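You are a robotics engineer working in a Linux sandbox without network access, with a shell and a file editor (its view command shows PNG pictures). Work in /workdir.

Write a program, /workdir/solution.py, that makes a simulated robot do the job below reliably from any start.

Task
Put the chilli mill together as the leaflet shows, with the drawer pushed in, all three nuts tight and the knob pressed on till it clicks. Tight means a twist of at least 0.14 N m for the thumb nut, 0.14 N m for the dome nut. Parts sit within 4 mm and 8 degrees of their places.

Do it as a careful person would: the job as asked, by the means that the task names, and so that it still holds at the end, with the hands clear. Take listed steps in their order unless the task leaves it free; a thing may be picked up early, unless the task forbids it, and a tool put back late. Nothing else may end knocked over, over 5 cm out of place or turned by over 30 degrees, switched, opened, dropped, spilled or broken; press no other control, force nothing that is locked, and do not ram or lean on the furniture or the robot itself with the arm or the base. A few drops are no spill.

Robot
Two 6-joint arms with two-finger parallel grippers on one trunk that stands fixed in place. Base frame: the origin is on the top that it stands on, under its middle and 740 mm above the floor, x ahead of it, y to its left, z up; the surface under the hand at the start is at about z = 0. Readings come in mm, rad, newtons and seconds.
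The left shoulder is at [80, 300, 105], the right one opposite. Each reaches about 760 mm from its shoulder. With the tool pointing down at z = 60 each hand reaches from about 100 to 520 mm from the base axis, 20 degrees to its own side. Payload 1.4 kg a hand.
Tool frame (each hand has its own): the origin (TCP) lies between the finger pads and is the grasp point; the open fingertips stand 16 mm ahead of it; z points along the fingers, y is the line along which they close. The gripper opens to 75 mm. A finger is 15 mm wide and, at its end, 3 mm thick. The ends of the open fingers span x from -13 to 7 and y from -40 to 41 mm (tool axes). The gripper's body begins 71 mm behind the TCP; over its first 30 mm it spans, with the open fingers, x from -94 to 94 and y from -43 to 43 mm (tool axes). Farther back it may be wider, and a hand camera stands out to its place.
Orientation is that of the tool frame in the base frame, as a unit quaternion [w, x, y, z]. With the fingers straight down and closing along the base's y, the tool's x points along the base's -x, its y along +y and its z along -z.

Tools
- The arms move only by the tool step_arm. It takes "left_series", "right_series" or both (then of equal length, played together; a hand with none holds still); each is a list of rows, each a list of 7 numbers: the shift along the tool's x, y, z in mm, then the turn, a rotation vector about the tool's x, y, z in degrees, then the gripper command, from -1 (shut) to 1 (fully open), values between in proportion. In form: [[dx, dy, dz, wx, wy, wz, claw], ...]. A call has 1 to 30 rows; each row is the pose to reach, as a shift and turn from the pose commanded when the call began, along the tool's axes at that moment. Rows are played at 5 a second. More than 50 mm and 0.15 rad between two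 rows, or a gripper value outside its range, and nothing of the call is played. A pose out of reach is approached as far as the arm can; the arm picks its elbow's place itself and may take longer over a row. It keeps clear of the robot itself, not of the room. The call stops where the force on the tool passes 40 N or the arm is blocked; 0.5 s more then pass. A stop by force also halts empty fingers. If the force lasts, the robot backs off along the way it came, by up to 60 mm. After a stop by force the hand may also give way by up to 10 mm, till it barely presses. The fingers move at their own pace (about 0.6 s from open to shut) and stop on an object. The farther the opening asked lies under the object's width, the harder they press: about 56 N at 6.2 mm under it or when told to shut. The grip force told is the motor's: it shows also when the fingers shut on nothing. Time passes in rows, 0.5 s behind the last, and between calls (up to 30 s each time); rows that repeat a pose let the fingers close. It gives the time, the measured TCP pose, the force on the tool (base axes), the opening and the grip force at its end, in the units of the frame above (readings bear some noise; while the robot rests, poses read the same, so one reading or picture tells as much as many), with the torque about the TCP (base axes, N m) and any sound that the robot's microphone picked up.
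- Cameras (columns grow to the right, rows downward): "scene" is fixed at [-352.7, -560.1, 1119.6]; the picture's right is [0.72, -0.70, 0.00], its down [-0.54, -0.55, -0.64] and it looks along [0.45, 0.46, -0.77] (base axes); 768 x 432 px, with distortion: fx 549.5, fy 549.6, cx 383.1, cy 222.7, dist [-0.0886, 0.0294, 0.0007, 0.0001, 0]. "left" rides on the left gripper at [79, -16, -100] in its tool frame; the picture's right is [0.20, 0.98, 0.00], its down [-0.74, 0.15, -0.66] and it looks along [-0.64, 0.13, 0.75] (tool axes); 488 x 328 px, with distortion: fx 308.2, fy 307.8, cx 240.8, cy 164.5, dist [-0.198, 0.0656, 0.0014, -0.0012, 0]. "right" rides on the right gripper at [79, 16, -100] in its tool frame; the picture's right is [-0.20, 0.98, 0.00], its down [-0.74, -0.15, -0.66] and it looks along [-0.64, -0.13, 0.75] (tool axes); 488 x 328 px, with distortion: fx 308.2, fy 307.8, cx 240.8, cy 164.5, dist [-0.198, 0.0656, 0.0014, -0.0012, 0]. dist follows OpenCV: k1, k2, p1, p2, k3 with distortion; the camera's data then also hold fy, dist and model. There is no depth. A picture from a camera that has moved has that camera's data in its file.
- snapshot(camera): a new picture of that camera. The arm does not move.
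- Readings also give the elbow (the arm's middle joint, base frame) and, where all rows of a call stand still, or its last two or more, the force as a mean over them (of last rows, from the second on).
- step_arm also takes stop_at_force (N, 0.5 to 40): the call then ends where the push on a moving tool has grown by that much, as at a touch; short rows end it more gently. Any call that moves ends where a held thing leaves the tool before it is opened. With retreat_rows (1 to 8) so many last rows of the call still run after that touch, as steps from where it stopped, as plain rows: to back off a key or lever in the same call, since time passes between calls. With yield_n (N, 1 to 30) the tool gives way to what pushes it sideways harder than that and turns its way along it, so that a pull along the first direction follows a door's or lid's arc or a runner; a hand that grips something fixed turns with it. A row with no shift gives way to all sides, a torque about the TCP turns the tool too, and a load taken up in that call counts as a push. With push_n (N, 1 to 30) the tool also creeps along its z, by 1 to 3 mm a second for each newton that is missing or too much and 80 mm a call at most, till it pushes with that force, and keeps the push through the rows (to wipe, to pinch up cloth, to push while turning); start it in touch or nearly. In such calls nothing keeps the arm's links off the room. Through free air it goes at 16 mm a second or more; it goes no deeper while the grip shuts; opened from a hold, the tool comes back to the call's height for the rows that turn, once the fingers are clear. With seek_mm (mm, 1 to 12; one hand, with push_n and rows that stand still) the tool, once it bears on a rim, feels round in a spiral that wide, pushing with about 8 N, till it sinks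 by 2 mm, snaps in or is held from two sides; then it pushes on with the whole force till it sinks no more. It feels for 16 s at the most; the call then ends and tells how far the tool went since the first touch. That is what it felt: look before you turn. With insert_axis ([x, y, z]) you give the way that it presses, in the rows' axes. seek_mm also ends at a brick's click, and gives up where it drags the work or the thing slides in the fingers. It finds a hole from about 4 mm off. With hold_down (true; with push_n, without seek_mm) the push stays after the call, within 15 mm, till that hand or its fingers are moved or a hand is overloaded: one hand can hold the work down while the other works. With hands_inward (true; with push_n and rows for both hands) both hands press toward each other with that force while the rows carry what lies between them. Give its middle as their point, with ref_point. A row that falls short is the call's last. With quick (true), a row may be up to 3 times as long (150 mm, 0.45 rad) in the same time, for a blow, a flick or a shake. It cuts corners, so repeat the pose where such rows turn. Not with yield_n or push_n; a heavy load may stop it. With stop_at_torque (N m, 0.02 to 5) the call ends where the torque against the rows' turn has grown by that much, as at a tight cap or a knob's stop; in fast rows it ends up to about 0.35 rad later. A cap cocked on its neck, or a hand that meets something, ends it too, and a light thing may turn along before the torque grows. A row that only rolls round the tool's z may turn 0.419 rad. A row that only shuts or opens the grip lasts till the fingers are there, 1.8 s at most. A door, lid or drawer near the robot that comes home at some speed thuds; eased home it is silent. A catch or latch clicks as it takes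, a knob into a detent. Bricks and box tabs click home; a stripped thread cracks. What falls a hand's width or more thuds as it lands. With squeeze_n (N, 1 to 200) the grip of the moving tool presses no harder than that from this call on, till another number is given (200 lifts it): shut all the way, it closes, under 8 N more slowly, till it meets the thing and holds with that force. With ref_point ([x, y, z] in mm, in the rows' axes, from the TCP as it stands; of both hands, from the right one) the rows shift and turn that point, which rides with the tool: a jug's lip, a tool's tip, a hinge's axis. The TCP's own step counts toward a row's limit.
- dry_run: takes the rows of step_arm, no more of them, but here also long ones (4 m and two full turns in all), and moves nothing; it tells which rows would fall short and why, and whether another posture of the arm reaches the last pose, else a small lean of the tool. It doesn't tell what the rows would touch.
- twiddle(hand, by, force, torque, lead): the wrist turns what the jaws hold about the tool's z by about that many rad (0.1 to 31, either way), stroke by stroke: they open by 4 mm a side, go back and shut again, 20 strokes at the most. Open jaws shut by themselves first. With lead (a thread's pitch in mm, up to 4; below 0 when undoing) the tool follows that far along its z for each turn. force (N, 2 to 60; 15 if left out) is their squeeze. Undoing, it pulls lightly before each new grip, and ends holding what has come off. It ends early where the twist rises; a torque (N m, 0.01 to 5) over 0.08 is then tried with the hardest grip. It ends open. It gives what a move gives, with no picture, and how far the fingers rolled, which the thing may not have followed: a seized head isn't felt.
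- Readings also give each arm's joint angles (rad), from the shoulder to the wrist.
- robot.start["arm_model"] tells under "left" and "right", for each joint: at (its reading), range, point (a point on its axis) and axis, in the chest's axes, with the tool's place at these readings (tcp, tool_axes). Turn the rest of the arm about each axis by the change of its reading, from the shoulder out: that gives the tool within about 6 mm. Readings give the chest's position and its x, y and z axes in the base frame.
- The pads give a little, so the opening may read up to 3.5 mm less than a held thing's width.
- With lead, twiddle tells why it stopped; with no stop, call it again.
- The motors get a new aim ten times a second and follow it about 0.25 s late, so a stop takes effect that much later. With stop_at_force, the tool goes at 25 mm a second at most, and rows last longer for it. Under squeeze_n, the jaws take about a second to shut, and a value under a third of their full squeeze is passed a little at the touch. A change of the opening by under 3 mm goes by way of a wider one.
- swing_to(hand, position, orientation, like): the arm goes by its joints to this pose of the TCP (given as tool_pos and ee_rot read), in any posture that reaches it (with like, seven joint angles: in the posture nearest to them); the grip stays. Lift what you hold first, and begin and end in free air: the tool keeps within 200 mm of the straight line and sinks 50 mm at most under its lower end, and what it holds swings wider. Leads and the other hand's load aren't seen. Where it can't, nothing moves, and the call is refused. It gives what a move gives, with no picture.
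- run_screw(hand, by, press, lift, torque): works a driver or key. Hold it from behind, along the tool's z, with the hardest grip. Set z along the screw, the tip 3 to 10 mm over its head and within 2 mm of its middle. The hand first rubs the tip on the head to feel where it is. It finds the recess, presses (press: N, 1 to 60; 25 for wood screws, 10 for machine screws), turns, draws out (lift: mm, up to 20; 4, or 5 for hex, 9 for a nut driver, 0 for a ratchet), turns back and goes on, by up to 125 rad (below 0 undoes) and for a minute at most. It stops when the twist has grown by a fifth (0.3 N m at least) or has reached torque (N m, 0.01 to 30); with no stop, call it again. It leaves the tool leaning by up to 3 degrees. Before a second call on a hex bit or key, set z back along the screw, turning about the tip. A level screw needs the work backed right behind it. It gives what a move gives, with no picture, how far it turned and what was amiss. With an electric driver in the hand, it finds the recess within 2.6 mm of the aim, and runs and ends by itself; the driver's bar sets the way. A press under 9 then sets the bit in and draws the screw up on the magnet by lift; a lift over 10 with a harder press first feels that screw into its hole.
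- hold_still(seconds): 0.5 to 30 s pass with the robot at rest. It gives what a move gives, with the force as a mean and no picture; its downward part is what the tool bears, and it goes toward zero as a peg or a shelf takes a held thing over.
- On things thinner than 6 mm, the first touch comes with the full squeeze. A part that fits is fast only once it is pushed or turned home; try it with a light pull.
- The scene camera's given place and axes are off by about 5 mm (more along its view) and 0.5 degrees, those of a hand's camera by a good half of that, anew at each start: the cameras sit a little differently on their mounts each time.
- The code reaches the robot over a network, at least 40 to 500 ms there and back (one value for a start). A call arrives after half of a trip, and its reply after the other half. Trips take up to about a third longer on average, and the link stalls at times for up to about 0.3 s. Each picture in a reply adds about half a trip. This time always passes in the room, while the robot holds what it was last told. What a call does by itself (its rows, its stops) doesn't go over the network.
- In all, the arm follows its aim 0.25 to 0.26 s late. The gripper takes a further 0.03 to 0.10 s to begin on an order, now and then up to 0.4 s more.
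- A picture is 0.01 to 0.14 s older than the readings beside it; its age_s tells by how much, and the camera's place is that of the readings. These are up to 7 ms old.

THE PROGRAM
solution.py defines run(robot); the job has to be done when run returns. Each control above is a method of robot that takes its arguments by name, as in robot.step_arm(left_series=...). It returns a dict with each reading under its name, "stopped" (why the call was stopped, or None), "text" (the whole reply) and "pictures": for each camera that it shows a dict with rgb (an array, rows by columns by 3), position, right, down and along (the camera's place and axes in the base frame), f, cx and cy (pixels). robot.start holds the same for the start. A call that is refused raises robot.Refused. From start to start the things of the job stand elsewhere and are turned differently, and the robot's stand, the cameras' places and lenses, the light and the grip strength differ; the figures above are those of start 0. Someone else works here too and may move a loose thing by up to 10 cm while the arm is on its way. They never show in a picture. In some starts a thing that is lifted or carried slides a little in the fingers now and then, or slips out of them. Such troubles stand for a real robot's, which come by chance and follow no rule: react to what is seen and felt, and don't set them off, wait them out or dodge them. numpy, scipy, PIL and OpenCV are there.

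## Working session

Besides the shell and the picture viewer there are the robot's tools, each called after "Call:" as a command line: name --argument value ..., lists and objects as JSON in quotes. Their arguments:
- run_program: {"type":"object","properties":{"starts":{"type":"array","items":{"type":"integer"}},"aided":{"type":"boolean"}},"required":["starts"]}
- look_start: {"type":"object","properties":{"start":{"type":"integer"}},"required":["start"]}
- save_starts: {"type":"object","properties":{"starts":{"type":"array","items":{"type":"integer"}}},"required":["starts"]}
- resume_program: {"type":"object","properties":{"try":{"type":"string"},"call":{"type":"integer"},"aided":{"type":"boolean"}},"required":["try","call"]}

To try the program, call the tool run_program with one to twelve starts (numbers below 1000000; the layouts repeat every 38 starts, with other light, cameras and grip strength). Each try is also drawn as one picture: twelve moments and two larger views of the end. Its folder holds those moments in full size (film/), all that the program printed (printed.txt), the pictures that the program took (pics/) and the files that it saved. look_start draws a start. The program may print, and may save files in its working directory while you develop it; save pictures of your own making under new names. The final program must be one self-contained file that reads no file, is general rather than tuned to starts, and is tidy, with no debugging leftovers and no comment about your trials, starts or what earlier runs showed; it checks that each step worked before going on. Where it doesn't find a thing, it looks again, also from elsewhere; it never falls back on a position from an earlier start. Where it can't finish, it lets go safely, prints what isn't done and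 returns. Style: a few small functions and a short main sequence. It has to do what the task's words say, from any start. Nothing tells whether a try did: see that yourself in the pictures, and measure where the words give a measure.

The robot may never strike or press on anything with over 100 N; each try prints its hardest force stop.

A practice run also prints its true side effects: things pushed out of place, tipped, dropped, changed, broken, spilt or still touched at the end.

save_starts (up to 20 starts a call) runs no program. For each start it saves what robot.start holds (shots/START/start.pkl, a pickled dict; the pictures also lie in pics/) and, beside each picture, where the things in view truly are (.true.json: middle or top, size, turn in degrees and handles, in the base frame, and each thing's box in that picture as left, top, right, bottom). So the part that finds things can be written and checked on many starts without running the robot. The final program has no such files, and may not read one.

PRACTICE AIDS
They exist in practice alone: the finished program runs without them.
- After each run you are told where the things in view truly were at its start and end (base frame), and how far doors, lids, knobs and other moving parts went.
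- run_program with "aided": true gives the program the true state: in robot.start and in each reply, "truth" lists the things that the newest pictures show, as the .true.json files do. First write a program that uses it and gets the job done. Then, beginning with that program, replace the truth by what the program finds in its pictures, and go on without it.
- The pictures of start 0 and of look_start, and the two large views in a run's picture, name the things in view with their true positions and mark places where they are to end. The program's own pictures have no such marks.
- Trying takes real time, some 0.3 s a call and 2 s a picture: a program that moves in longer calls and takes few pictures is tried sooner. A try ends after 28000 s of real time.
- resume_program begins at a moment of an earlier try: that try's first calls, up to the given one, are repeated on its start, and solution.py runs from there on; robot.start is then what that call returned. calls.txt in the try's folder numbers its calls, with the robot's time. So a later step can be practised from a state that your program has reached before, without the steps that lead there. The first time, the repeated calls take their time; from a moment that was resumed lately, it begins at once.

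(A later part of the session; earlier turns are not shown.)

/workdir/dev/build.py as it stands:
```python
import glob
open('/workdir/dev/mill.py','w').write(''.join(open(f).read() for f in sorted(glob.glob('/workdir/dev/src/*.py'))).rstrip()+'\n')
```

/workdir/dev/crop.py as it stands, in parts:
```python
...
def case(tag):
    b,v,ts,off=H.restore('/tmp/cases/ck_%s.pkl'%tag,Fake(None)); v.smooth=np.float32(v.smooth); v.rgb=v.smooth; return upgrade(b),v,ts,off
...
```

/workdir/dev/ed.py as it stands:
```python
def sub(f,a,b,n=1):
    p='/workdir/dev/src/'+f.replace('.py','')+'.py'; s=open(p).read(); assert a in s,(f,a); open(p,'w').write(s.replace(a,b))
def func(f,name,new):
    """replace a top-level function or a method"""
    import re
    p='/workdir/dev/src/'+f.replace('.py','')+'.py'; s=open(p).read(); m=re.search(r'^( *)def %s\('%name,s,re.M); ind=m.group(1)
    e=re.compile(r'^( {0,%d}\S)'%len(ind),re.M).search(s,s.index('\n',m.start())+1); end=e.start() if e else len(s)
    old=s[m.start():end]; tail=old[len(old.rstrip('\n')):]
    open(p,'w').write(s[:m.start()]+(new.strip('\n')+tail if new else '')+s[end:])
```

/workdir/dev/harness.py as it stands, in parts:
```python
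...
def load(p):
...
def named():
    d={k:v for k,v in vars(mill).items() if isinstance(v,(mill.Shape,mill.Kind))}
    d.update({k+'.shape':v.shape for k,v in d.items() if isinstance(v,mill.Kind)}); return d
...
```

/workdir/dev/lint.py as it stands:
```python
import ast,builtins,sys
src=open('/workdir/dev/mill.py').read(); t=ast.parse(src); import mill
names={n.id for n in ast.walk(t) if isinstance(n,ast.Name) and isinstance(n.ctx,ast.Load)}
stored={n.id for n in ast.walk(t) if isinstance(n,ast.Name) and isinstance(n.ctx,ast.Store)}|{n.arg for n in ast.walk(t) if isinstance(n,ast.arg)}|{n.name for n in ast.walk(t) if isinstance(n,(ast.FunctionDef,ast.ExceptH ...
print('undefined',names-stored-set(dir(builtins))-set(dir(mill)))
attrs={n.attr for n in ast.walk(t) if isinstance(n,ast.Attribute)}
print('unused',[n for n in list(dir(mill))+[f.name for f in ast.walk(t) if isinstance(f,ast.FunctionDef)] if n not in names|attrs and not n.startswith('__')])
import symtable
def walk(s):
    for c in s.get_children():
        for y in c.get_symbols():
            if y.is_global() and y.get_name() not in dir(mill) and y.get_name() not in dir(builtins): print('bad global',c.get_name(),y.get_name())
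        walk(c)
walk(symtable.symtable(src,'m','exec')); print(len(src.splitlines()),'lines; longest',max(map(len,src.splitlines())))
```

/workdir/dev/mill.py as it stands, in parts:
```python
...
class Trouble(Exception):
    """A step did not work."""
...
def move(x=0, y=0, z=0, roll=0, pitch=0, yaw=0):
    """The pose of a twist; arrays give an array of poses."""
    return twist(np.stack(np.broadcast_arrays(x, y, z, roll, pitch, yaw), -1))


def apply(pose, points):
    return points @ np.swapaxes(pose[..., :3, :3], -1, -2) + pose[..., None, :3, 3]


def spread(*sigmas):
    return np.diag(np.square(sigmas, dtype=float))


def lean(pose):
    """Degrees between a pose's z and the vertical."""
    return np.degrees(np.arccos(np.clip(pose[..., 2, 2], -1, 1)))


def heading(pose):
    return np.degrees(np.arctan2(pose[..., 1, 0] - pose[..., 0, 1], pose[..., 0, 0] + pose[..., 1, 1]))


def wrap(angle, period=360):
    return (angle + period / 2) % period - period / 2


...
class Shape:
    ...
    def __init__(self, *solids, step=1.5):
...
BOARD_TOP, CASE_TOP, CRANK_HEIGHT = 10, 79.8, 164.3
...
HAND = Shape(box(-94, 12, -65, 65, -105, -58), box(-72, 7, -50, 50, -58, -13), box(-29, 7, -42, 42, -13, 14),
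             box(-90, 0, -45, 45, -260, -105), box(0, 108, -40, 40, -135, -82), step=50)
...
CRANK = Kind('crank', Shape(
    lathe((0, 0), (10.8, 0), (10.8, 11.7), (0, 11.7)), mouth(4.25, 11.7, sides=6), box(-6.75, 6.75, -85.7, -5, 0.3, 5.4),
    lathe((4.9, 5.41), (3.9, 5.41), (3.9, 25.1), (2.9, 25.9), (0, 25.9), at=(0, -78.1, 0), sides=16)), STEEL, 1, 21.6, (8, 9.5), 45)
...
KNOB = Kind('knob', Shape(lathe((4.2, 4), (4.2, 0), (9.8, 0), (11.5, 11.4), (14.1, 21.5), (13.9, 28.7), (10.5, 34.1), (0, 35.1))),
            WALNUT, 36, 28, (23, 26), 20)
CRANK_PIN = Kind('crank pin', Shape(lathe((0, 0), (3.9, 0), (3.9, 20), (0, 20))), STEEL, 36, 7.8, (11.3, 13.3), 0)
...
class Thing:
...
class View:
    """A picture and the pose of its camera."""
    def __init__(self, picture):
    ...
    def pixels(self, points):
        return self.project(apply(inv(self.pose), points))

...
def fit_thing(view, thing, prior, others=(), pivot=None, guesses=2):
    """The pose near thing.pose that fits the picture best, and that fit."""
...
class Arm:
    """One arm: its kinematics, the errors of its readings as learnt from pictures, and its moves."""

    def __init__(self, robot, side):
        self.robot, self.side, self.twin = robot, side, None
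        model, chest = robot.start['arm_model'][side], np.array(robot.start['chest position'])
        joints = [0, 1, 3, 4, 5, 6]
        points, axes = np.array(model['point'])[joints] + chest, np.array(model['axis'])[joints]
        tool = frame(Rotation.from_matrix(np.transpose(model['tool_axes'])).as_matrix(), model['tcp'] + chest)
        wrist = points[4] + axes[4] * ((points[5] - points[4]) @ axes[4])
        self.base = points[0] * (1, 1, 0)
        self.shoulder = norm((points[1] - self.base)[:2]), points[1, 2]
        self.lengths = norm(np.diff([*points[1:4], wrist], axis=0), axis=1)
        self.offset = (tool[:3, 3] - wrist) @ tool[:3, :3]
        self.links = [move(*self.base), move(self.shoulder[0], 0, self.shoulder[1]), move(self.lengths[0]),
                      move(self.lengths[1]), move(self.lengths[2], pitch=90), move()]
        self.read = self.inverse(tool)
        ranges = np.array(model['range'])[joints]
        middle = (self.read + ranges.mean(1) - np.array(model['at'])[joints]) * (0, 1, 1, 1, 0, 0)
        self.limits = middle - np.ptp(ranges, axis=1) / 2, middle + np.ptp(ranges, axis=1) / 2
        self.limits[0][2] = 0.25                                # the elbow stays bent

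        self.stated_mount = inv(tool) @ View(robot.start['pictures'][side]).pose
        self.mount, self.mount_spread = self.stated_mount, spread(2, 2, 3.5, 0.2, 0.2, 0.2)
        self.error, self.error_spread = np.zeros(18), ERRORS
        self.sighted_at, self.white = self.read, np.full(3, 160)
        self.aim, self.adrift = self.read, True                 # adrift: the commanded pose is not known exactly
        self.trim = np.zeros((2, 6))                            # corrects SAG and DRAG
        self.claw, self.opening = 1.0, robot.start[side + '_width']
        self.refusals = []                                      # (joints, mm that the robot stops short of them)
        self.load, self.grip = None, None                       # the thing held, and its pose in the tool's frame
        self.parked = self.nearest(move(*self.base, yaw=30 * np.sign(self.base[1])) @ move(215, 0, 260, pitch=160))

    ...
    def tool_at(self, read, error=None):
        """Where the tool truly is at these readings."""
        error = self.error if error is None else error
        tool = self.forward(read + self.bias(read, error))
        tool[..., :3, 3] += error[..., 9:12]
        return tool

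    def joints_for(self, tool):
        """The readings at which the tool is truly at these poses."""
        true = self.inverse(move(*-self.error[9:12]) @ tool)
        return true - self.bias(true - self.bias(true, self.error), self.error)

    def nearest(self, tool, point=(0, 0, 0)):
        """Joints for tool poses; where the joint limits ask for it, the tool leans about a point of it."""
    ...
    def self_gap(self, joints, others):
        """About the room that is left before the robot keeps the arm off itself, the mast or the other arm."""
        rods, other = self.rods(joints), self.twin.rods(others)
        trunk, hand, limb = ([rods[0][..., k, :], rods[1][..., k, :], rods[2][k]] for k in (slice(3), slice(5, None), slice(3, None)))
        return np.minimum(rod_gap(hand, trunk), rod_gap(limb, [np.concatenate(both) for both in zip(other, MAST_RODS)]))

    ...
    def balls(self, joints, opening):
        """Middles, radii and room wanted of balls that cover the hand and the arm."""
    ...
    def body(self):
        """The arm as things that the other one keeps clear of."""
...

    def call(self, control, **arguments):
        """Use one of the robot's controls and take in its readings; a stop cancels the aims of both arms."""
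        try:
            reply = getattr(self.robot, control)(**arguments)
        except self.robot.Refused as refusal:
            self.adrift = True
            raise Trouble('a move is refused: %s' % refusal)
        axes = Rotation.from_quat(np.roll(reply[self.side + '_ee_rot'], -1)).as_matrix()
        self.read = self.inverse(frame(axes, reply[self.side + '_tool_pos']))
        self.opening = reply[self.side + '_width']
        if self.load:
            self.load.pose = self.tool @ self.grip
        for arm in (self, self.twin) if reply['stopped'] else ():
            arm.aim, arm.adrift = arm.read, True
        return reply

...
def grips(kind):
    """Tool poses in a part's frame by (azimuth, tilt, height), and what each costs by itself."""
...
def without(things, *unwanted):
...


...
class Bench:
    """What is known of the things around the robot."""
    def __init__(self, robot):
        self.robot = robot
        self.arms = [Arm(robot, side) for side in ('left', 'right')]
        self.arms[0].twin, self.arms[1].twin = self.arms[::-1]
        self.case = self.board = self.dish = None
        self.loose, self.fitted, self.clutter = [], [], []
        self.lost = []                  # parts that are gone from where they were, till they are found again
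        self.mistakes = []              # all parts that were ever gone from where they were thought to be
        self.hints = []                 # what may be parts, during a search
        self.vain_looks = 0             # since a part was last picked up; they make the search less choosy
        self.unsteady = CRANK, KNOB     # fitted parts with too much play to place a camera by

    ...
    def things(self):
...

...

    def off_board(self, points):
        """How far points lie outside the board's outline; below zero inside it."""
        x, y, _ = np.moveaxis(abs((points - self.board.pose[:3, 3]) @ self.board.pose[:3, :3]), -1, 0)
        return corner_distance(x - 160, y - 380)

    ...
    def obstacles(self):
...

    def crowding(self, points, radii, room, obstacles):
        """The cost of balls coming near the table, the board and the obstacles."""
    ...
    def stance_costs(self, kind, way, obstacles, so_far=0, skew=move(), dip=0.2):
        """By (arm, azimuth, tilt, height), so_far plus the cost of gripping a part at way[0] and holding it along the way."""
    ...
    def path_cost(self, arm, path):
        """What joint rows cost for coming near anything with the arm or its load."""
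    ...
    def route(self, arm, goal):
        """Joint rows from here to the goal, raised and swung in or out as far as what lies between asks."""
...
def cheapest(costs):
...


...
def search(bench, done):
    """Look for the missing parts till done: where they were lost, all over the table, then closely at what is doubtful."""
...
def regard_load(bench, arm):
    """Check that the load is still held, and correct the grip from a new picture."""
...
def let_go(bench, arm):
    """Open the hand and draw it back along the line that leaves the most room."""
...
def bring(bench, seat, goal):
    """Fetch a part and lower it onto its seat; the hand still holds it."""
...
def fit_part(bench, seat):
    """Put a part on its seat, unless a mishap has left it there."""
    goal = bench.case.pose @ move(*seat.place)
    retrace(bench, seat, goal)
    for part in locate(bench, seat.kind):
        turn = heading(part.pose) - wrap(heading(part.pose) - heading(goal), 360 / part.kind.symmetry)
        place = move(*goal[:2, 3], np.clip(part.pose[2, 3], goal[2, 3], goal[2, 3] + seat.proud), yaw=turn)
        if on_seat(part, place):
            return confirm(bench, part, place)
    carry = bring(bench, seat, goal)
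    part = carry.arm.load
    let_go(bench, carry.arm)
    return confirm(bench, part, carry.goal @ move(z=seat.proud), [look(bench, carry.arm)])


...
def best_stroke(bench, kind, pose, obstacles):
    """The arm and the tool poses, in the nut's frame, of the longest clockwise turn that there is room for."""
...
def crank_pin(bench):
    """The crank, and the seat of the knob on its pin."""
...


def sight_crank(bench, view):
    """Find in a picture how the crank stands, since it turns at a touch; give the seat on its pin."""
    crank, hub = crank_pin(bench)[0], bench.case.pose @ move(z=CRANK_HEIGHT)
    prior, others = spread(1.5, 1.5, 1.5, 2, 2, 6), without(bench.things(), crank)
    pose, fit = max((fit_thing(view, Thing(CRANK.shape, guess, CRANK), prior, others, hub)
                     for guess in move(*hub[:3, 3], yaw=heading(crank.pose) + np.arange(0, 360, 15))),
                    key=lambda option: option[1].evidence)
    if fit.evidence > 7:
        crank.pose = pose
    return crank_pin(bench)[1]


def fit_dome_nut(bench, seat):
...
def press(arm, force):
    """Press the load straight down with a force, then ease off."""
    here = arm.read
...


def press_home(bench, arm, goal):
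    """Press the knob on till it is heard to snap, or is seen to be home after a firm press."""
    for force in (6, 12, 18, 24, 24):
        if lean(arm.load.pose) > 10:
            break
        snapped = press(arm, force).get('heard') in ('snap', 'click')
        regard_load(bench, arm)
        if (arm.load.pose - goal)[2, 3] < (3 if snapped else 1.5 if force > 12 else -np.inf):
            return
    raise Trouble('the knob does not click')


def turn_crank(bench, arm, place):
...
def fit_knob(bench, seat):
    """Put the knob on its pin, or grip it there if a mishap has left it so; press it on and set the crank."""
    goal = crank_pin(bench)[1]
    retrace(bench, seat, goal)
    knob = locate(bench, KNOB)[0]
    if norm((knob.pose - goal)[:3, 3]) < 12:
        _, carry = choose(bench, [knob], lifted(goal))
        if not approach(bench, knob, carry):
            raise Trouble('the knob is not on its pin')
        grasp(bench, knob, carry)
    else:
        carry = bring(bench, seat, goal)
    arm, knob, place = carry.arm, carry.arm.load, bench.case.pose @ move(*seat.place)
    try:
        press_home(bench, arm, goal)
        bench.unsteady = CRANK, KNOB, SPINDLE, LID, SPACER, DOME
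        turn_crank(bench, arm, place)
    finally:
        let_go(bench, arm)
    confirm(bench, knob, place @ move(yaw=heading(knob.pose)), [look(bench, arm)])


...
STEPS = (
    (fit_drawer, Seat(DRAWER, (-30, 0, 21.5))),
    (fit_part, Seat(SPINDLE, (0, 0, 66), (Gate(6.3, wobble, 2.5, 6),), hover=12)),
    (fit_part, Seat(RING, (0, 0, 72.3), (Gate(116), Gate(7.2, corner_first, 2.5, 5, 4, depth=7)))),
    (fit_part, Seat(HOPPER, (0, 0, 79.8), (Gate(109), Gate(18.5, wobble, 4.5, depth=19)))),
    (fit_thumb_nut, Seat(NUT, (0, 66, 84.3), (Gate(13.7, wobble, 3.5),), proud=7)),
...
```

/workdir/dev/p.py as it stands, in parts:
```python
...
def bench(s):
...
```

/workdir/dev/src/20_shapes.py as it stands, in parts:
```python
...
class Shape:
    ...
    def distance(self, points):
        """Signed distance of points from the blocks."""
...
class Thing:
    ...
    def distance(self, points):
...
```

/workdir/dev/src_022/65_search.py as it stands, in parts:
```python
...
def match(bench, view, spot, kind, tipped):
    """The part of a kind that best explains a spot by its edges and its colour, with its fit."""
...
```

```bash
cd /workdir/dev; cat src/30_vision.py
```

```text
# ---------------------------------------------------------------- seeing

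class View:
    """A picture and the pose of its camera."""

    def __init__(self, picture):
        self.rgb = np.asarray(picture['rgb'], np.float32)
        self.smooth = cv2.GaussianBlur(self.rgb, (0, 0), 0.6)
        self.size = np.array(self.rgb.shape[1::-1])
        self.focus = np.array([picture['f'], picture.get('fy', picture['f'])])
        self.centre = np.array([picture['cx'], picture['cy']])
        self.distortion = np.array(picture.get('dist', np.zeros(5)), float)
        axes = np.c_[picture['right'], picture['down'], picture['along']]
        self.pose = frame(Rotation.from_matrix(axes).as_matrix(), picture['position'])
        self.cover, self.near = [], []      # the camera's own hand, and the rest of the robot
        self.white = None

    def project(self, points):
        """Pixels of points in the camera's frame."""
        x, y = (points[..., k] / np.maximum(points[..., 2], 1) for k in (0, 1))
        r = np.minimum(x * x + y * y, 2)
        k1, k2, p1, p2, k3 = self.distortion
        gain = 1 + r * (k1 + r * (k2 + r * k3))
        return self.centre + self.focus * np.stack([x * gain + 2 * p1 * x * y + p2 * (r + 2 * x * x),
                                                    y * gain + 2 * p2 * x * y + p1 * (r + 2 * y * y)], -1)

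    def pixels(self, points):
        return self.project(apply(inv(self.pose), points))

    def inside(self, pixels, margin=3):
        return ((pixels > margin) & (pixels < self.size - 1 - margin)).all(-1)

    def sample(self, image, pixels):
        return cv2.remap(image, np.float32(pixels), None, cv2.INTER_CUBIC, borderMode=cv2.BORDER_REPLICATE)

    @cached_property
    def gradients(self):
        image = 2 * np.sqrt(self.smooth + 15)
        gx, gy = cv2.Sobel(image, -1, 1, 0, scale=1 / 8), cv2.Sobel(image, -1, 0, 1, scale=1 / 8)
        return (gx * gx).sum(2), (gy * gy).sum(2), (gx * gy).sum(2)

    @cached_property
    def grain(self):
        """The direction of the edges as (cos, sin) of twice their normal's angle; zero where there is none."""
        xx, yy, xy = self.gradients
        floor = cv2.GaussianBlur(xx + yy, (0, 0), 2) * 0.3 + 0.25 + 4 * np.median(xx + yy)
        return np.dstack([xx - yy, 2 * xy]) / (xx + yy + floor)[..., None]

    def tints(self, points):
        """Redness, blueness and brightness, against the white of the board, of the pixels that show points."""
        colours = self.sample(self.smooth, self.pixels(points)[None])[0]
        red, green, blue = np.log((colours.clip(0) + 8) / (self.white + 8)).T
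        return np.c_[red - green, blue - green, green]

    def support(self, pixels, normals):
        """How well the picture has edges across these normals, from -1 to 1."""
        grain = self.sample(self.grain, pixels)
        return grain[..., 0] * (normals[:, 0] ** 2 - normals[:, 1] ** 2) + grain[..., 1] * 2 * normals.prod(1)

    def nearest_edges(self, pixels, normals, sigma):
        """Offset along each normal of the likeliest edge, and its strength from 0 to 1."""
        offset = np.arange(-np.ceil(2.5 * sigma) - 1.5, np.ceil(2.5 * sigma) + 1.6, 0.5)
        line = pixels[:, None] + offset[:, None] * normals[:, None]
        sideways = normals[:, None, ::-1] * (1, -1)
        colour = sum(self.sample(self.smooth, line + k * sideways) for k in (-1, 0, 1)) / 3
        grey = colour[:, 1:-1].mean(2).clip(0) + 5
        slope = norm(colour[:, 2:] - colour[:, :-2], axis=2) * grey ** 0.6      # undoes the camera's gamma
        before, peak, after = slope[:, :-2], slope[:, 1:-1], slope[:, 2:]
        place = offset[2:-2] + np.clip((before - after) / np.minimum(before - 2 * peak + after, -1e-6), -1, 1) / 4
        strength = peak / (grey[:, 1:-1] + 5) ** 1.1 * (peak >= before) * (peak > after)
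        best = np.arange(len(pixels)), np.argmax(np.minimum(strength, 3) * np.exp(-0.3 * (place / sigma) ** 2), 1)
        return place[best], np.minimum(strength[best] / 1.5, 1) ** 2

    def unhidden(self, points, things):
        """Which points are in the picture and not behind any of the things."""
        eye = self.pose[:3, 3]
        local = apply(inv(self.pose), points)
        seen = self.inside(self.project(local)) & (local[:, 2] > 20)
        rays = unit(points - eye)
        for thing in things:
            towards = thing.middle - eye
            near = seen & (norm(np.cross(rays, towards), axis=1) < thing.shape.radius)
            if near.any():
                seen[near] = ~hidden(points[near] - eye, apply(thing.pose, thing.shape.faces) - eye)
        return seen

    def edges(self, things, others=()):
        """The edge pieces of things that show, as an array of (middle, extent)."""
        found = []
        for thing in things:
            index = thing.shape.outline((inv(thing.pose) @ self.pose)[:3, 3])
            points = apply(thing.pose, thing.shape.points[index])
            seen = self.unhidden(points, [t for t in (*things, *others, *self.cover, *self.near) if t is not thing])
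            found.append(np.stack([points, thing.shape.pieces[index] @ thing.pose[:3, :3].T], 1)[seen])
        return np.concatenate(found)


@dataclass
class Fit:
    """How far edges had to move about their pivot to meet the picture."""
    twist: np.ndarray
    spread: np.ndarray
    support: float = 0      # mean over the edges
    length: float = 0       # of the edges, in pixels
    weakest: float = 0      # the support of the edges that run in the worst direction
    share: float = 1        # of the thing that shows

    @property
    def evidence(self):
        return (self.support - 0.3) * self.length ** 0.7


def fit_edges(view, edges, pivot, prior, guesses=2, start=None):
    """Move edges by a twist about pivot, with covariance prior, till they lie on those of the picture."""
    if len(edges) < 8:
        return Fit(np.zeros(6), prior)
    camera = inv(view.pose) @ pivot
    ends = apply(inv(pivot), np.stack([edges[:, 0], edges[:, 0] + 0.1 * edges[:, 1]]))

    def place(x):
        pixels, ahead = view.project(apply(camera @ twist(x), ends))
        nudged = view.project(apply(camera @ twist(x + 0.01 * np.eye(6)), ends[0]))
        lengths = 10 * norm(ahead - pixels, axis=1)
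        return pixels, unit(ahead - pixels)[:, ::-1] * (1, -1), lengths, (nudged - pixels).transpose(1, 2, 0) / 0.01

    def refine(x, sigma):
        for sigma in (*np.geomspace(sigma, 0.8, 3 + int(sigma)), 0.6, 0.6):
            pixels, normals, lengths, slopes = place(x)
            offset, strength = view.nearest_edges(pixels, normals, sigma)
            across = np.einsum('nk,nkj->nj', normals, slopes)
            weight = strength * np.minimum(lengths, 8) / 8 / (sigma ** 2 + offset ** 2) * view.inside(pixels)
            information = across.T * weight @ across + inv(prior)
            x = x + np.linalg.solve(information, across.T @ (weight * offset) - np.linalg.solve(prior, x))
        pixels, normals, lengths, _ = place(x)
        support = view.support(pixels[None], normals)[0] * lengths
        by_direction = np.linalg.solve(normals.T * lengths @ normals + np.eye(2), normals.T * support @ normals)
        return Fit(x, inv(information), support.sum() / lengths.sum(), lengths.sum(), np.linalg.eigvals(by_direction).real.min())

    if start is not None:
        return refine(start, 1.5)
    pixels, normals, lengths, slopes = place(np.zeros(6))
    mean = np.average(slopes, 0, lengths)
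    roam = mean @ prior @ mean.T + 0.25 * np.eye(2)
    gain = prior @ mean.T @ inv(roam)
    # What no shift in the picture accounts for; its chief mode is tried both ways if it is large.
    rest = np.linalg.cholesky(prior - gain @ mean @ prior)
    powers, modes = np.linalg.eigh(np.einsum('nki,nkj,n->ij', slopes @ rest, slopes @ rest, lengths / lengths.sum()))
    sigma, fits = np.clip(np.sqrt(powers.sum()), 1.2, 6), []
    for x in np.outer((0, 1.3, -1.3)[:3 if powers[-1] > 20 and guesses > 1 else 1], rest @ modes[:, -1]):
        fits += [refine(x + gain @ s, sigma) for s in best_shifts(view, *place(x)[:3], roam, sigma, guesses)]
    return max(fits, key=lambda f: f.support - 0.004 * f.twist @ np.linalg.solve(prior, f.twist))


def best_shifts(view, pixels, normals, lengths, roam, blur, count):
    """The shifts in the picture, of covariance roam, that bring the most edge pieces onto edges."""
    reach = int(min(3 * np.sqrt(roam.diagonal().max()) + 1, 90))
    pixels = pixels.clip(0, view.size - 1)
    low = np.floor(pixels.min(0)).astype(int)
    column, row = (np.round(pixels).astype(int) - low).T
    pattern = np.zeros((row.max() + 1, column.max() + 1, 2), np.float32)
    np.add.at(pattern, (row, column),
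              np.c_[normals[:, 0] ** 2 - normals[:, 1] ** 2, 2 * normals.prod(1)] * lengths[:, None] / lengths.sum())
    padded = cv2.copyMakeBorder(view.grain, *[reach] * 4, cv2.BORDER_CONSTANT)
    window = padded[low[1]:low[1] + len(pattern) + 2 * reach, low[0]:low[0] + pattern.shape[1] + 2 * reach]
    score = cv2.GaussianBlur(cv2.matchTemplate(window, pattern, cv2.TM_CCORR), (0, 0), blur / 2)
    shifts = np.dstack(np.meshgrid(*[np.arange(-reach, reach + 1)] * 2))
    score = np.float32(score * np.exp(-0.03 * np.einsum('abi,ij,abj->ab', shifts, inv(roam), shifts)))
    peaks = score >= cv2.dilate(score, np.ones((5, 5)))
    return shifts[peaks][np.argsort(-score[peaks])[:count]]


def fit_thing(view, thing, prior, others=(), pivot=None, guesses=2):
    """The pose near thing.pose that fits the picture best, and that fit."""
    pivot = move(*thing.middle) if pivot is None else pivot
    others = [t for t in others if t is not thing]
    fit = fit_edges(view, view.edges([thing], others), pivot, prior, guesses)
    change = pivot @ twist(fit.twist) @ inv(pivot)
    edges = view.edges([Thing(thing.shape, change @ thing.pose)], others)
    edges = np.stack([apply(inv(change), edges[:, 0]), edges[:, 1] @ change[:3, :3]], 1)
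    fit = fit_edges(view, edges, pivot, prior, start=fit.twist)
    return pivot @ twist(fit.twist) @ inv(pivot) @ thing.pose, fit
```

```bash
cd /workdir/runs; python - <<'E'
import re,glob,numpy as np
for d in sorted(glob.glob('025_*')):
    G={}
    for l in open(d+'/out.txt'):
        m=re.match(r'\[(\d+) \d+s\]\s+fit crank s(-?\d+) l(\d+) .* lean ([\d.]+) yaw (\S+)',l)
        if m: G.setdefault(int(m[1]),[]).append((int(m[2])/100,int(m[3]),float(m[4]),float(m[5])))
    out=[]
    for n,f in G.items():
        if len(f)>=24:
            f=f[-24:]; ev=lambda x:(x[0]-.3)*x[1]**.5
            f.sort(key=lambda x:-(x[0]-.15)*x[1]**.7); b=f[0]; o=[x for x in f if abs(x[3]-b[3])>5][0]
            out.append('%d: s%.2f l%d y%.0f | s%.2f l%d y%.0f'%(n,b[0],b[1],b[3],o[0],o[1],o[3]))
    print(d,'  ;  '.join(out))
E
```

```text
025_start160 652: s0.60 l501 y2 | s0.38 l141 y169  ;  777: s0.59 l473 y3 | s0.30 l554 y-88  ;  801: s0.68 l636 y2 | s0.26 l527 y11
025_start163 614: s0.44 l489 y2 | s0.32 l193 y153  ;  712: s0.44 l435 y1 | s0.23 l473 y-108  ;  745: s0.58 l350 y1 | s0.18 l213 y77
025_start169 654: s0.53 l475 y-0 | s0.37 l136 y166  ;  740: s0.26 l436 y-7 | s0.21 l384 y105  ;  880: s0.31 l441 y-6 | s0.16 l139 y149  ;  890: s0.29 l453 y-8 | s0.20 l554 y-94  ;  922: s0.65 l697 y-21 | s0.30 l665 y-15  ;  987: s0.58 l338 y-20 | s0.27 l182 y-7
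025_start170 615: s0.56 l492 y1 | s0.26 l475 y-112  ;  708: s0.54 l386 y-3 | s0.29 l561 y-82  ;  729: s0.66 l632 y-4 | s0.29 l399 y176
025_start171 563: s0.66 l662 y0 | s0.35 l612 y-6  ;  662: s0.50 l465 y0 | s0.34 l138 y166  ;  754: s0.48 l435 y-6 | s0.25 l436 y-120  ;  781: s0.55 l560 y-6 | s0.18 l275 y168
025_start178 608: s0.50 l472 y3 | s0.36 l151 y165  ;  695: s0.51 l391 y-1 | s0.33 l103 y168  ;  715: s0.66 l674 y-2 | s0.33 l453 y179
025_start179 
025_start180 706: s0.60 l245 y0 | s0.00 l0 y90  ;  900: s0.70 l69 y-4 | s0.00 l0 y45  ;  922: s0.65 l602 y-7 | s0.25 l401 y-176
025_start181 742: s0.42 l433 y-7 | s0.32 l186 y173  ;  844: s0.45 l378 y-9 | s0.23 l516 y-85  ;  865: s0.57 l593 y-9 | s0.29 l355 y176
025_start183 991: s0.50 l502 y-0 | s0.36 l141 y166  ;  1102: s0.55 l332 y-1 | s0.27 l551 y-82  ;  1129: s0.63 l614 y-1 | s0.27 l432 y-178
025_start186 625: s0.44 l424 y-11 | s0.30 l158 y164  ;  774: s0.50 l371 y-13 | s0.23 l473 y-109  ;  794: s0.69 l417 y-14 | s0.27 l257 y80
025_start188 616: s0.51 l497 y1 | s0.24 l475 y-111  ;  755: s0.53 l392 y-1 | s0.26 l544 y-90  ;  777: s0.65 l616 y-1 | s0.38 l349 y-179
```

```bash
cd /workdir/runs; for d in 024_* 025_*; do echo -n "$d: "; awk '/STEP 2 burr/{on=1} /STEP 3/{on=0} on&&/load burr/{l=$0} on&&/let go/{print l}' $d/out.txt | sed -E 's/.*load burr ring \[ *([^]]*)\].*/\1/' | awk '$3<85&&$3>65{printf "z%.1f t%.0f,%.0f | ",$3-72.3,$4,$5}'; echo; done; grep -h -A1 "heard: snap" 02[245]_*/out.txt | grep press | awk '{print $4}' | sort | uniq -c; for d in 022_start107 022_start50 022_start62 022_start66 024_start125 024_start148; do grep -c "] press" $d/out.txt; done
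```

```text
024_start114: z0.4 t1,-2 | 
024_start117: z0.2 t0,-0 | 
024_start120: z0.1 t-1,-1 | 
024_start122: z0.9 t0,-1 | 
024_start125: z0.4 t0,-1 | 
024_start128: z0.4 t-1,-0 | 
024_start131: z0.6 t-0,1 | 
024_start137: z0.7 t-1,-2 | 
024_start139: z0.7 t-1,0 | 
024_start146: z0.7 t0,0 | 
024_start148: z4.3 t1,-1 | z1.0 t1,-0 | 
024_start150: z-2.3 t-0,6 | 
025_start160: z-2.2 t0,7 | 
025_start163: z0.7 t-0,-1 | 
025_start169: z0.9 t-0,2 | 
025_start170: z0.4 t1,-0 | 
025_start171: z2.0 t1,0 | 
025_start178: z2.1 t0,0 | 
025_start179: 
025_start180: z2.9 t2,-0 | 
025_start181: z1.5 t-1,0 | 
025_start183: z0.3 t-2,-2 | 
025_start186: z3.5 t1,-1 | z0.4 t-1,0 | 
025_start188: z0.1 t2,-0 | 
      2 12
     26 6
0
0
0
0
0
16
```

```bash
cd /workdir/dev; python - <<'E'
from ed import *
func('80_fit','sight_crank','''
def sight_crank(bench, view):
    """Find in a picture how the crank stands, since it turns at a touch; give the seat on its pin."""
    crank, hub = crank_pin(bench)[0], bench.case.pose @ move(z=CRANK_HEIGHT)
    prior, others, last, best = spread(1.5, 1.5, 1.5, 2, 2, 6), without(bench.things(), crank), heading(crank.pose), 7
    for guess in move(*hub[:3, 3], yaw=last + np.arange(0, 360, 15)):
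        pose, fit = fit_thing(view, Thing(CRANK.shape, guess, CRANK), prior, others, hub)
        fit.support += 0.17 * (abs(wrap(heading(pose) - last)) < 15)
        if fit.evidence > best:
            best, crank.pose = fit.evidence, pose
    return crank_pin(bench)[1]
''')
func('80_fit','press_home','''
def press_home(bench, arm, goal):
    """Press the knob on till it is heard to snap and seen to be home."""
    for force in (6, 12, 18, 22):
        if lean(arm.load.pose) > 10:
            break
        press(arm, force)
        regard_load(bench, arm)
        if bench.has_snapped() and (arm.load.pose - goal)[2, 3] < 3:
            return
    raise Trouble('the knob does not click')
''')
sub('80_fit','''    else:
        carry = bring(bench, seat, goal)
    arm, knob, place''','''    else:
        bench.sounds.clear()
        carry = bring(bench, seat, goal)
    arm, knob, place''')
sub('80_fit','''    finally:
        let_go(bench, arm)
''','''    finally:
        if bench.has_snapped():
            let_go(bench, arm)
''')
sub('50_plan','''        self.robot = robot
        self.arms = [Arm(robot, side) for side in ('left', 'right')]''','''        self.robot, self.sounds = robot, []
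        self.arms = [Arm(robot, side, self.sounds) for side in ('left', 'right')]''')
sub('50_plan','''    def off_board(self, points):''','''    def has_snapped(self):
        return bool(re.search('snap|click', str(self.sounds)))

    def off_board(self, points):''')
sub('40_arm','''    def __init__(self, robot, side):
        self.robot, self.side, self.twin = robot, side, None''','''    def __init__(self, robot, side, sounds):
        self.robot, self.side, self.sounds, self.twin = robot, side, sounds, None''')
sub('40_arm','''        self.opening = reply[self.side + '_width']
        if self.load:
            self.load.pose = self.tool @ self.grip
        for arm''','''        self.opening = reply[self.side + '_width']
        self.sounds.append(reply.get('heard'))
        if self.load:
            self.load.pose = self.tool @ self.grip
        for arm''')
E
python build.py; python lint.py; grep -n "Arm(" *.py | grep -v "^mill.py" | head; cat harness.py
```

```text
undefined set()
unused ['run', 'run']
2158 lines; longest 152
import os,sys,pickle,time,io
import numpy as np, cv2
import mill
np.set_printoptions(precision=2,suppress=True,linewidth=170)
class Rec:
    def __init__(s,robot,n0=0):
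        s._r=robot; s.start=robot.start; s.Refused=robot.Refused; s.n=n0; s.f=open('log.pkl','wb'); s.t0=time.time(); s.c0=time.process_time(); s.sim=robot.start.get('time',0); s.pic=None; s.out=open('out.txt','w',buffering=1)
        pickle.dump(('start',{},robot.start,0),s.f); os.makedirs('ov',exist_ok=True)
    def __getattr__(s,n):
        f=getattr(s._r,n)
        def g(**k):
            flush(); t=time.time(); r=f(**k); s.n+=1; s.sim=r.get('time',s.sim); s.last=r
            q=dict(r)
            if 'pictures' in q: q['pictures']={c:{a:(b if a!='rgb' else cv2.imencode('.png',b)[1]) for a,b in p.items()} for c,p in q['pictures'].items()}
            pickle.dump((n,k,q,time.time()-t),s.f); s.f.flush()
            if r.get('stopped'): log('STOP',n,r['stopped'])
            ex=extra(r)
            if ex and n!='snapshot': log('  text:',ex)
            return r
        return g
def extra(r):
    return ' | '.join(l for l in r.get('text','').split('\n') if l and not l.startswith(('left_','right_','time:','chest','head pan','left joints','right joints','stops so far','every row is')))[:400]
def load(p):
    out=[]
    with open(p+'/log.pkl','rb') as f:
        while True:
            try: e=pickle.load(f)
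            except (EOFError,pickle.UnpicklingError): return out
            for q in e[2].get('pictures',{}).values():
                if q['rgb'].ndim<3: q['rgb']=cv2.imdecode(q['rgb'],1)
            out.append(e)
R=None; OV={}
def log(*a):
    if R is None: print(*a)
    else: print('[%d %.0fs]'%(R.n,R.sim),*[('%.2f'%x if isinstance(x,float) else x) for x in a],file=R.out)
def flush():
    for v,n,items in OV.values(): cv2.imwrite('ov/%03d.jpg'%n,overlay(v,items),[1,88])
    OV.clear()
def overlay(v,items,k=2):
    im=cv2.resize((255*(v.rgb[...,::-1]/255)**.75).astype(np.uint8),None,fx=k,fy=k,interpolation=cv2.INTER_CUBIC)
    for uv,s in items:
        for p in ((uv+.5)*k-.5).round().astype(int):
            if 0<=p[0]<im.shape[1] and 0<=p[1]<im.shape[0]: im[p[1],p[0]]=(0,255,0) if s>.3 else (0,0,255)
    return im[::-1,::-1] if v.size[0]<600 else im
def mark(view,pts,s=1):
    OV.setdefault(id(view),(view,R.n if R else 0,[]))[2].append((view.pixels(pts),s))
_fit=mill.fit_edges
QUIET=[False]
def fit_edges(view,edges,pivot,prior,guesses=2,start=None):
    f=_fit(view,edges,pivot,prior,guesses,start)
    if R and len(edges) and not QUIET[0] and (start is not None or sys._getframe(1).f_code.co_name!='fit_thing'):
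        mark(view,mill.apply(pivot@mill.twist(f.twist)@mill.inv(pivot),edges[:,0]),f.support)
    return f
mill.fit_edges=fit_edges
def named():
    d={k:v for k,v in vars(mill).items() if isinstance(v,(mill.Shape,mill.Kind))}
    d.update({k+'.shape':v.shape for k,v in d.items() if isinstance(v,mill.Kind)}); return d
def save(name,obj):
    ids={id(v):k for k,v in named().items()}
    class P(pickle.Pickler):
        def persistent_id(s,o): return 'robot' if o is R else ids.get(id(o))
    with open('ck_%s.pkl'%name,'wb') as f: pickle.dump(R.n,f); P(f).dump(obj)
    log('CHECKPOINT',name)
def restore(path,robot=None):
    class U(pickle.Unpickler):
        def persistent_load(s,k): return robot or R if k=='robot' else named()[k]
    with open(path,'rb') as f:
        n=pickle.load(f)
        if R: R.n=n
        return U(f).load()
def begin(robot):
    global R; R=Rec(robot); return R
def end():
    flush(); print('calls',R.n,'sim %.0f real %.0f cpu %.0f'%(R.sim,time.time()-R.t0,time.process_time()-R.c0))
def trace(*names):
    """log calls of mill functions"""
    def wrapf(n,f):
        def g(*a,**k):
            r=f(*a,**k); log(n,[x.kind.name for x in a if isinstance(x,mill.Thing) and x.kind],'->',r if not isinstance(r,mill.Carry) else '%s %.1f tilt %.0f az %.0f'%(r.arm.side,r.cost,180-mill.lean(r.tool),np.degrees(np.arctan2(*(-(r.goal@r.tool)[1::-1,0]))))); return r
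        return g
    for n in names: setattr(mill,n,wrapf(n,getattr(mill,n)))
_ft=mill.fit_thing
def fit_thing(view,thing,*a,**k):
    p,f=_ft(view,thing,*a,**k)
    if not QUIET[0]: log('   fit',thing.kind.name if thing.kind else '','s%d l%d'%(100*f.support,f.length),f.twist,'at',p[:3,3],'lean %.1f yaw %.1f'%(mill.lean(p),mill.heading(p)))
    return p,f
mill.fit_thing=fit_thing
_sight=mill.Arm.sight
def sight(s,*a,**k):
    f=_sight(s,*a,**k)
    if f.length: log('   sight',s.side,'s%d l%d'%(100*f.support,f.length),f.twist)
    return f
mill.Arm.sight=sight
def state(a,tag=''):
    r=R.last; log(tag,'tcp',a.tool[:3,3],'w',a.opening,'F',np.array(r.get(a.side+'_contact_force',[])),'T',np.array(r.get(a.side+'_wrist_torque',[])),*(('load',a.load.pose[:3,3],'lean %.1f'%mill.lean(a.load.pose)) if a.load else ()))
def truth(name):
    for t in R.last.get('truth',[]):
        if name in t['name']: log('   TRUTH',t['name'],t['centre'],t['yaw'],t['tilt'])
_settle=mill.Arm.settle
def settle(s,path,*a,**k):
    n=R.n; r=_settle(s,path,*a,**k); log('     settle',R.n-n,'miss',(s.forward(s.read)-s.forward(path[-1]))[:3,3],'slack %.2f'%s.slack(s.read).min(),'STICK' if r else ''); return r
mill.Arm.settle=settle
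START=int(os.getcwd().split('start')[-1].split('_')[0]) if 'runs/' in os.getcwd() else None
```

```bash
cd /workdir/dev; cat > /tmp/d28b.py <<'E'
import sys; sys.path.insert(0,'/workdir/dev')
from p import *
np.set_printoptions(precision=1,suppress=True,linewidth=200)
def gap(b,arm,path):
    L=Thing(LEAFLET_ROOM,b.board.pose@LEAFLETS_BY_BOARD[1]); p,r,_=arm.balls(path,75); return (L.distance(p)-r).min()
for s in (28,27,37,4,0,17):
    b=bench(s); l,r=b.arms
    for a in b.arms:
        a.read=a.nearest(move(z=200-a.tool[2,3])@a.tool); a.read[0]=0
    for a in (r,l):
        p=b.route(a,a.parked); print(s,a.side,'park',len(p),'cost %.0f'%b.path_cost(a,p),'gap %.0f'%gap(b,a,p),'start gap %.0f'%gap(b,a,a.read[None]),'parked gap %.0f'%gap(b,a,a.parked[None])); a.read=a.parked
    b.loose=[p for p in b.loose if p.kind is KNOB]
    for f,seat in STEPS[:-1]: b.fitted.append(Thing(seat.kind.shape,b.case.pose@move(*seat.place),seat.kind))
    nut=b.fitted[-1]; goal=nut.pose
    (crank, pin), (tools, own), holder = crank_pin(b), grips(CRANK_PIN), b.arms[1]
    turning = [Thing(HAND, goal @ move(z=20, yaw=yaw) @ move(pitch=150)) for yaw in (-20, -90)]
    costs = b.stance_costs(CRANK_PIN, [pin], without(b.obstacles(), crank) + turning, own, dip=-0.3)[1]
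    tool=tools[cheapest(costs)]; j=holder.joints_for(pin@tool); holder.opening=30
    p=b.route(holder,holder.nearest(move(z=15) @ pin @ tool @ move(z=-30))); print('   to pin',len(p),'cost %.0f'%b.path_cost(holder,p),'gap %.0f'%gap(b,holder,p))
    holder.read=p[-1]; q=b.route(holder,holder.parked); print('   back',len(q),'cost %.0f'%b.path_cost(holder,q),'gap %.0f'%gap(b,holder,q))
    holder.read=j; holder.load=crank; holder.grip=inv(holder.tool)@crank.pose
    a,t=best_stroke(b,DOME,goal,without(b.obstacles(),nut)); a.opening=39
    p=b.route(a,a.nearest(goal@move(z=21)@t[0]@move(z=-25))); print('   stroke',a.side,len(t),'route',len(p),'cost %.0f'%b.path_cost(a,p))
E
export OPENBLAS_NUM_THREADS=1; timeout 500 python /tmp/d28b.py 2>&1 | tail -60
```

```text
28 right park 5 cost 0 gap 92 start gap 79 parked gap 174
28 left park 5 cost 0 gap 349 start gap 308 parked gap 468
Traceback (most recent call last):
  File "/tmp/d28b.py", line 19, in <module>
    p=b.route(holder,holder.nearest(move(z=15) @ pin @ tool @ move(z=-30))); print('   to pin',len(p),'cost %.0f'%b.path_cost(holder,p),'gap %.0f'%gap(b,holder,p))
  File "/workdir/dev/mill.py", line 1027, in route
    raise Trouble('there is no free way for the %s arm' % arm.side)
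mill.Trouble: there is no free way for the right arm
```

```bash
cd /workdir/dev; cat > /tmp/d28c.py <<'E'
import sys; sys.path.insert(0,'/workdir/dev')
from p import *
import harness as H
np.set_printoptions(precision=2,suppress=True,linewidth=200)
pc=Bench.path_cost
def path_cost(s,arm,path):
    c=pc(s,arm,path)
    points, radii, room = arm.balls(path, arm.opening); by={}
    for t in without(s.obstacles()+arm.twin.body(),arm.load):
        x=3*(s.crowding(points,radii,room+16,[t])-s.crowding(points,radii,room+16,[])).sum()
        if x>1: by[{id(v):k for k,v in H.named().items()}.get(id(t.shape))]=round(x)
    T=arm.tool_at(path)
    print(len(path),'cost %.0f'%c,'z',T[::len(T)//5,2,3].round(),'x',T[::len(T)//5,0,3].round(),'self %.0f'%(np.clip(18 - arm.self_gap(path, arm.twin.read), 0, 50) ** 2 / 15).sum(),by)
    return c
for s in map(int,sys.argv[1:]):
    b=bench(s); l,r=b.arms
    for a in b.arms: a.read=a.parked
    b.loose=[p for p in b.loose if p.kind is KNOB]
    for f,seat in STEPS[:-1]: b.fitted.append(Thing(seat.kind.shape,b.case.pose@move(*seat.place),seat.kind))
    nut=b.fitted[-1]; goal=nut.pose
    (crank, pin), (tools, own), holder = crank_pin(b), grips(CRANK_PIN), b.arms[1]
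    turning = [Thing(HAND, goal @ move(z=20, yaw=yaw) @ move(pitch=150)) for yaw in (-20, -90)]
    costs = b.stance_costs(CRANK_PIN, [pin], without(b.obstacles(), crank) + turning, own, dip=-0.3)[1]
    tool=tools[cheapest(costs)]; j=holder.joints_for(pin@tool); holder.opening=30
    g=holder.nearest(move(z=15) @ pin @ tool @ move(z=-30)); print(costs.min(),180-lean(tool),g,holder.parked,holder.tool_at(g)[:3,3], holder.tool[:3,3])
    Bench.path_cost=path_cost
    try: b.route(holder,g)
    except Trouble as e: print(e)
    Bench.path_cost=pc
E
export OPENBLAS_NUM_THREADS=1; timeout 500 python /tmp/d28c.py 28 2>&1 | tail -60
```

```text
8.23358211927493 105.0 [ 1.24 -0.52  0.76 -0.5   0.02 -0.  ] [-0.52 -1.86  1.28  1.73 -0.   -0.  ] [302.62 396.5  196.21] [ 246.32 -407.41  259.91]
53 cost 48986 z [260. 260. 256. 245. 228. 202.] x [263. 429. 556. 594. 521. 347.] self 17 {'LEAFLET_ROOM': 48964, 'HAND': 6}
53 cost 48986 z [260. 260. 256. 245. 228. 202.] x [263. 429. 556. 594. 521. 347.] self 17 {'LEAFLET_ROOM': 48964, 'HAND': 6}
53 cost 48986 z [260. 260. 256. 245. 228. 202.] x [263. 429. 556. 594. 521. 347.] self 17 {'LEAFLET_ROOM': 48964, 'HAND': 6}
53 cost 48986 z [260. 260. 256. 245. 228. 202.] x [263. 429. 556. 594. 521. 347.] self 17 {'LEAFLET_ROOM': 48964, 'HAND': 6}
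55 cost 45076 z [260. 264. 262. 255. 238.] x [263. 441. 567. 580. 460.] self 39 {'LEAFLET_ROOM': 41839, 'HAND': 3198}
57 cost 12808 z [262. 273. 276. 260. 229. 197.] x [231. 323. 483. 532. 432. 298.] self 0 {'LEAFLET_ROOM': 12802, 'HAND': 6}
57 cost 12808 z [262. 273. 276. 260. 229. 197.] x [231. 323. 483. 532. 432. 298.] self 0 {'LEAFLET_ROOM': 12802, 'HAND': 6}
57 cost 12808 z [262. 273. 276. 260. 229. 197.] x [231. 323. 483. 532. 432. 298.] self 0 {'LEAFLET_ROOM': 12802, 'HAND': 6}
57 cost 36735 z [270. 283. 292. 293. 284. 214.] x [246. 424. 554. 575. 460. 303.] self 61 {'LEAFLET_ROOM': 18873, 'HAND': 17801}
58 cost 3406 z [262. 275. 282. 272. 245. 220.] x [231. 323. 481. 525. 416. 303.] self 7 {'LEAFLET_ROOM': 144, 'HAND': 3254}
61 cost 65078 z [261. 257. 250. 237. 216. 196.] x [263. 462. 608. 633. 510. 303.] self 36 {'CRANK.shape': 3116, 'KNOB.shape': 3, 'LEAFLET_ROOM': 61803, 'HAND': 118}
61 cost 65078 z [261. 257. 250. 237. 216. 196.] x [263. 462. 608. 633. 510. 303.] self 36 {'CRANK.shape': 3116, 'KNOB.shape': 3, 'LEAFLET_ROOM': 61803, 'HAND': 118}
61 cost 65078 z [261. 257. 250. 237. 216. 196.] x [263. 462. 608. 633. 510. 303.] self 36 {'CRANK.shape': 3116, 'KNOB.shape': 3, 'LEAFLET_ROOM': 61803, 'HAND': 118}
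61 cost 65078 z [261. 257. 250. 237. 216. 196.] x [263. 462. 608. 633. 510. 303.] self 36 {'CRANK.shape': 3116, 'KNOB.shape': 3, 'LEAFLET_ROOM': 61803, 'HAND': 118}
61 cost 65078 z [261. 257. 250. 237. 216. 196.] x [263. 462. 608. 633. 510. 303.] self 36 {'CRANK.shape': 3116, 'KNOB.shape': 3, 'LEAFLET_ROOM': 61803, 'HAND': 118}
61 cost 65078 z [261. 257. 250. 237. 216. 196.] x [263. 462. 608. 633. 510. 303.] self 36 {'CRANK.shape': 3116, 'KNOB.shape': 3, 'LEAFLET_ROOM': 61803, 'HAND': 118}
61 cost 64739 z [261. 259. 256. 249. 234. 196.] x [263. 461. 606. 631. 508. 303.] self 44 {'CRANK.shape': 9, 'LEAFLET_ROOM': 58202, 'HAND': 6484}
61 cost 25106 z [270. 291. 308. 306. 282. 196.] x [246. 317. 479. 507. 361. 303.] self 31 {'HAND': 25075}
63 cost 68115 z [261. 259. 256. 249. 234. 220.] x [263. 461. 606. 631. 508. 303.] self 45 {'CRANK.shape': 5, 'LEAFLET_ROOM': 58202, 'HAND': 9863}
63 cost 71355 z [265. 271. 274. 276. 272. 229.] x [263. 460. 603. 627. 504. 307.] self 70 {'LEAFLET_ROOM': 53501, 'HAND': 17783}
64 cost 32569 z [274. 353. 373. 374. 354. 253.] x [248. 375. 534. 576. 459. 305.] self 114 {'LEAFLET_ROOM': 1, 'HAND': 32454}
65 cost 92442 z [263. 248. 232. 218. 202.] x [263. 477. 630. 651. 511.] self 33 {'CRANK.shape': 3162, 'KNOB.shape': 18, 'LEAFLET_ROOM': 86070, 'HAND': 71}
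65 cost 92442 z [263. 248. 232. 218. 202.] x [263. 477. 630. 651. 511.] self 33 {'CRANK.shape': 3162, 'KNOB.shape': 18, 'LEAFLET_ROOM': 86070, 'HAND': 71}
65 cost 92442 z [263. 248. 232. 218. 202.] x [263. 477. 630. 651. 511.] self 33 {'CRANK.shape': 3162, 'KNOB.shape': 18, 'LEAFLET_ROOM': 86070, 'HAND': 71}
65 cost 88696 z [263. 250. 238. 229. 219.] x [263. 476. 629. 649. 509.] self 40 {'CRANK.shape': 36, 'LEAFLET_ROOM': 85305, 'HAND': 3297}
65 cost 81181 z [265. 262. 257. 256. 255.] x [263. 478. 629. 642. 491.] self 65 {'LEAFLET_ROOM': 67230, 'HAND': 13886}
66 cost 31417 z [274. 340. 349. 347. 331. 196.] x [258. 443. 597. 606. 447. 303.] self 118 {'LEAFLET_ROOM': 3397, 'HAND': 27903}
67 cost 83893 z [270. 271. 275. 276. 270. 214.] x [246. 460. 610. 616. 452. 303.] self 89 {'LEAFLET_ROOM': 53501, 'HAND': 30304}
67 cost 43807 z [274. 350. 381. 378. 343. 215.] x [248. 265. 450. 498. 342. 304.] self 119 {'HAND': 43688}
68 cost 49819 z [272. 330. 329. 326. 315. 231.] x [262. 462. 617. 635. 487. 305.] self 122 {'LEAFLET_ROOM': 22297, 'HAND': 27400}
70 cost 40666 z [277. 414. 428. 419. 387.] x [256. 412. 581. 581. 383.] self 71 {'WRIST': 3, 'HAND': 40596}
71 cost 43802 z [275. 423. 454. 450. 410. 196.] x [249. 345. 534. 562. 380. 303.] self 89 {'WRIST': 30, 'HAND': 43713}
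71 cost 40001 z [277. 405. 408. 398. 372. 196.] x [260. 445. 608. 610. 425. 303.] self 115 {'HAND': 39886}
72 cost 45198 z [274. 338. 349. 347. 329. 215.] x [248. 412. 589. 606. 428. 304.] self 168 {'LEAFLET_ROOM': 3397, 'HAND': 41633}
74 cost 50558 z [275. 410. 458. 457. 410. 255.] x [249. 215. 417. 487. 322. 303.] self 151 {'WRIST': 93, 'HAND': 50407}
76 cost 48698 z [275. 408. 427. 421. 387. 196.] x [249. 364. 565. 588. 383. 303.] self 95 {'WRIST': 33, 'HAND': 48603}
there is no free way for the right arm
```

```bash
cd /workdir/dev; cat > /tmp/lf.py <<'E'
import sys; sys.path.insert(0,'/workdir/dev')
from p import *
import cv2
ims=[]
for s in (28,27,37,4):
    b=bench(s); st=pickle.load(open(f'/workdir/shots/{s}/start.pkl','rb')); v=View(st['pictures']['scene']); im=np.uint8(v.rgb[...,::-1]).copy()
    for P,h in zip(b.board.pose@LEAFLETS_BY_BOARD,(310,210)):
        q=v.pixels(apply(P,np.array([(0,-h,0),(0,h,0),(0,h,290),(0,-h,290.)])))
        cv2.polylines(im,[np.int32(q.round())],True,(0,0,255),1)
    ims.append(im)
cv2.imwrite('/tmp/a.png',np.vstack([np.hstack(ims[:2]),np.hstack(ims[2:])]))
E
python /tmp/lf.py
```

```text
(no output)
```

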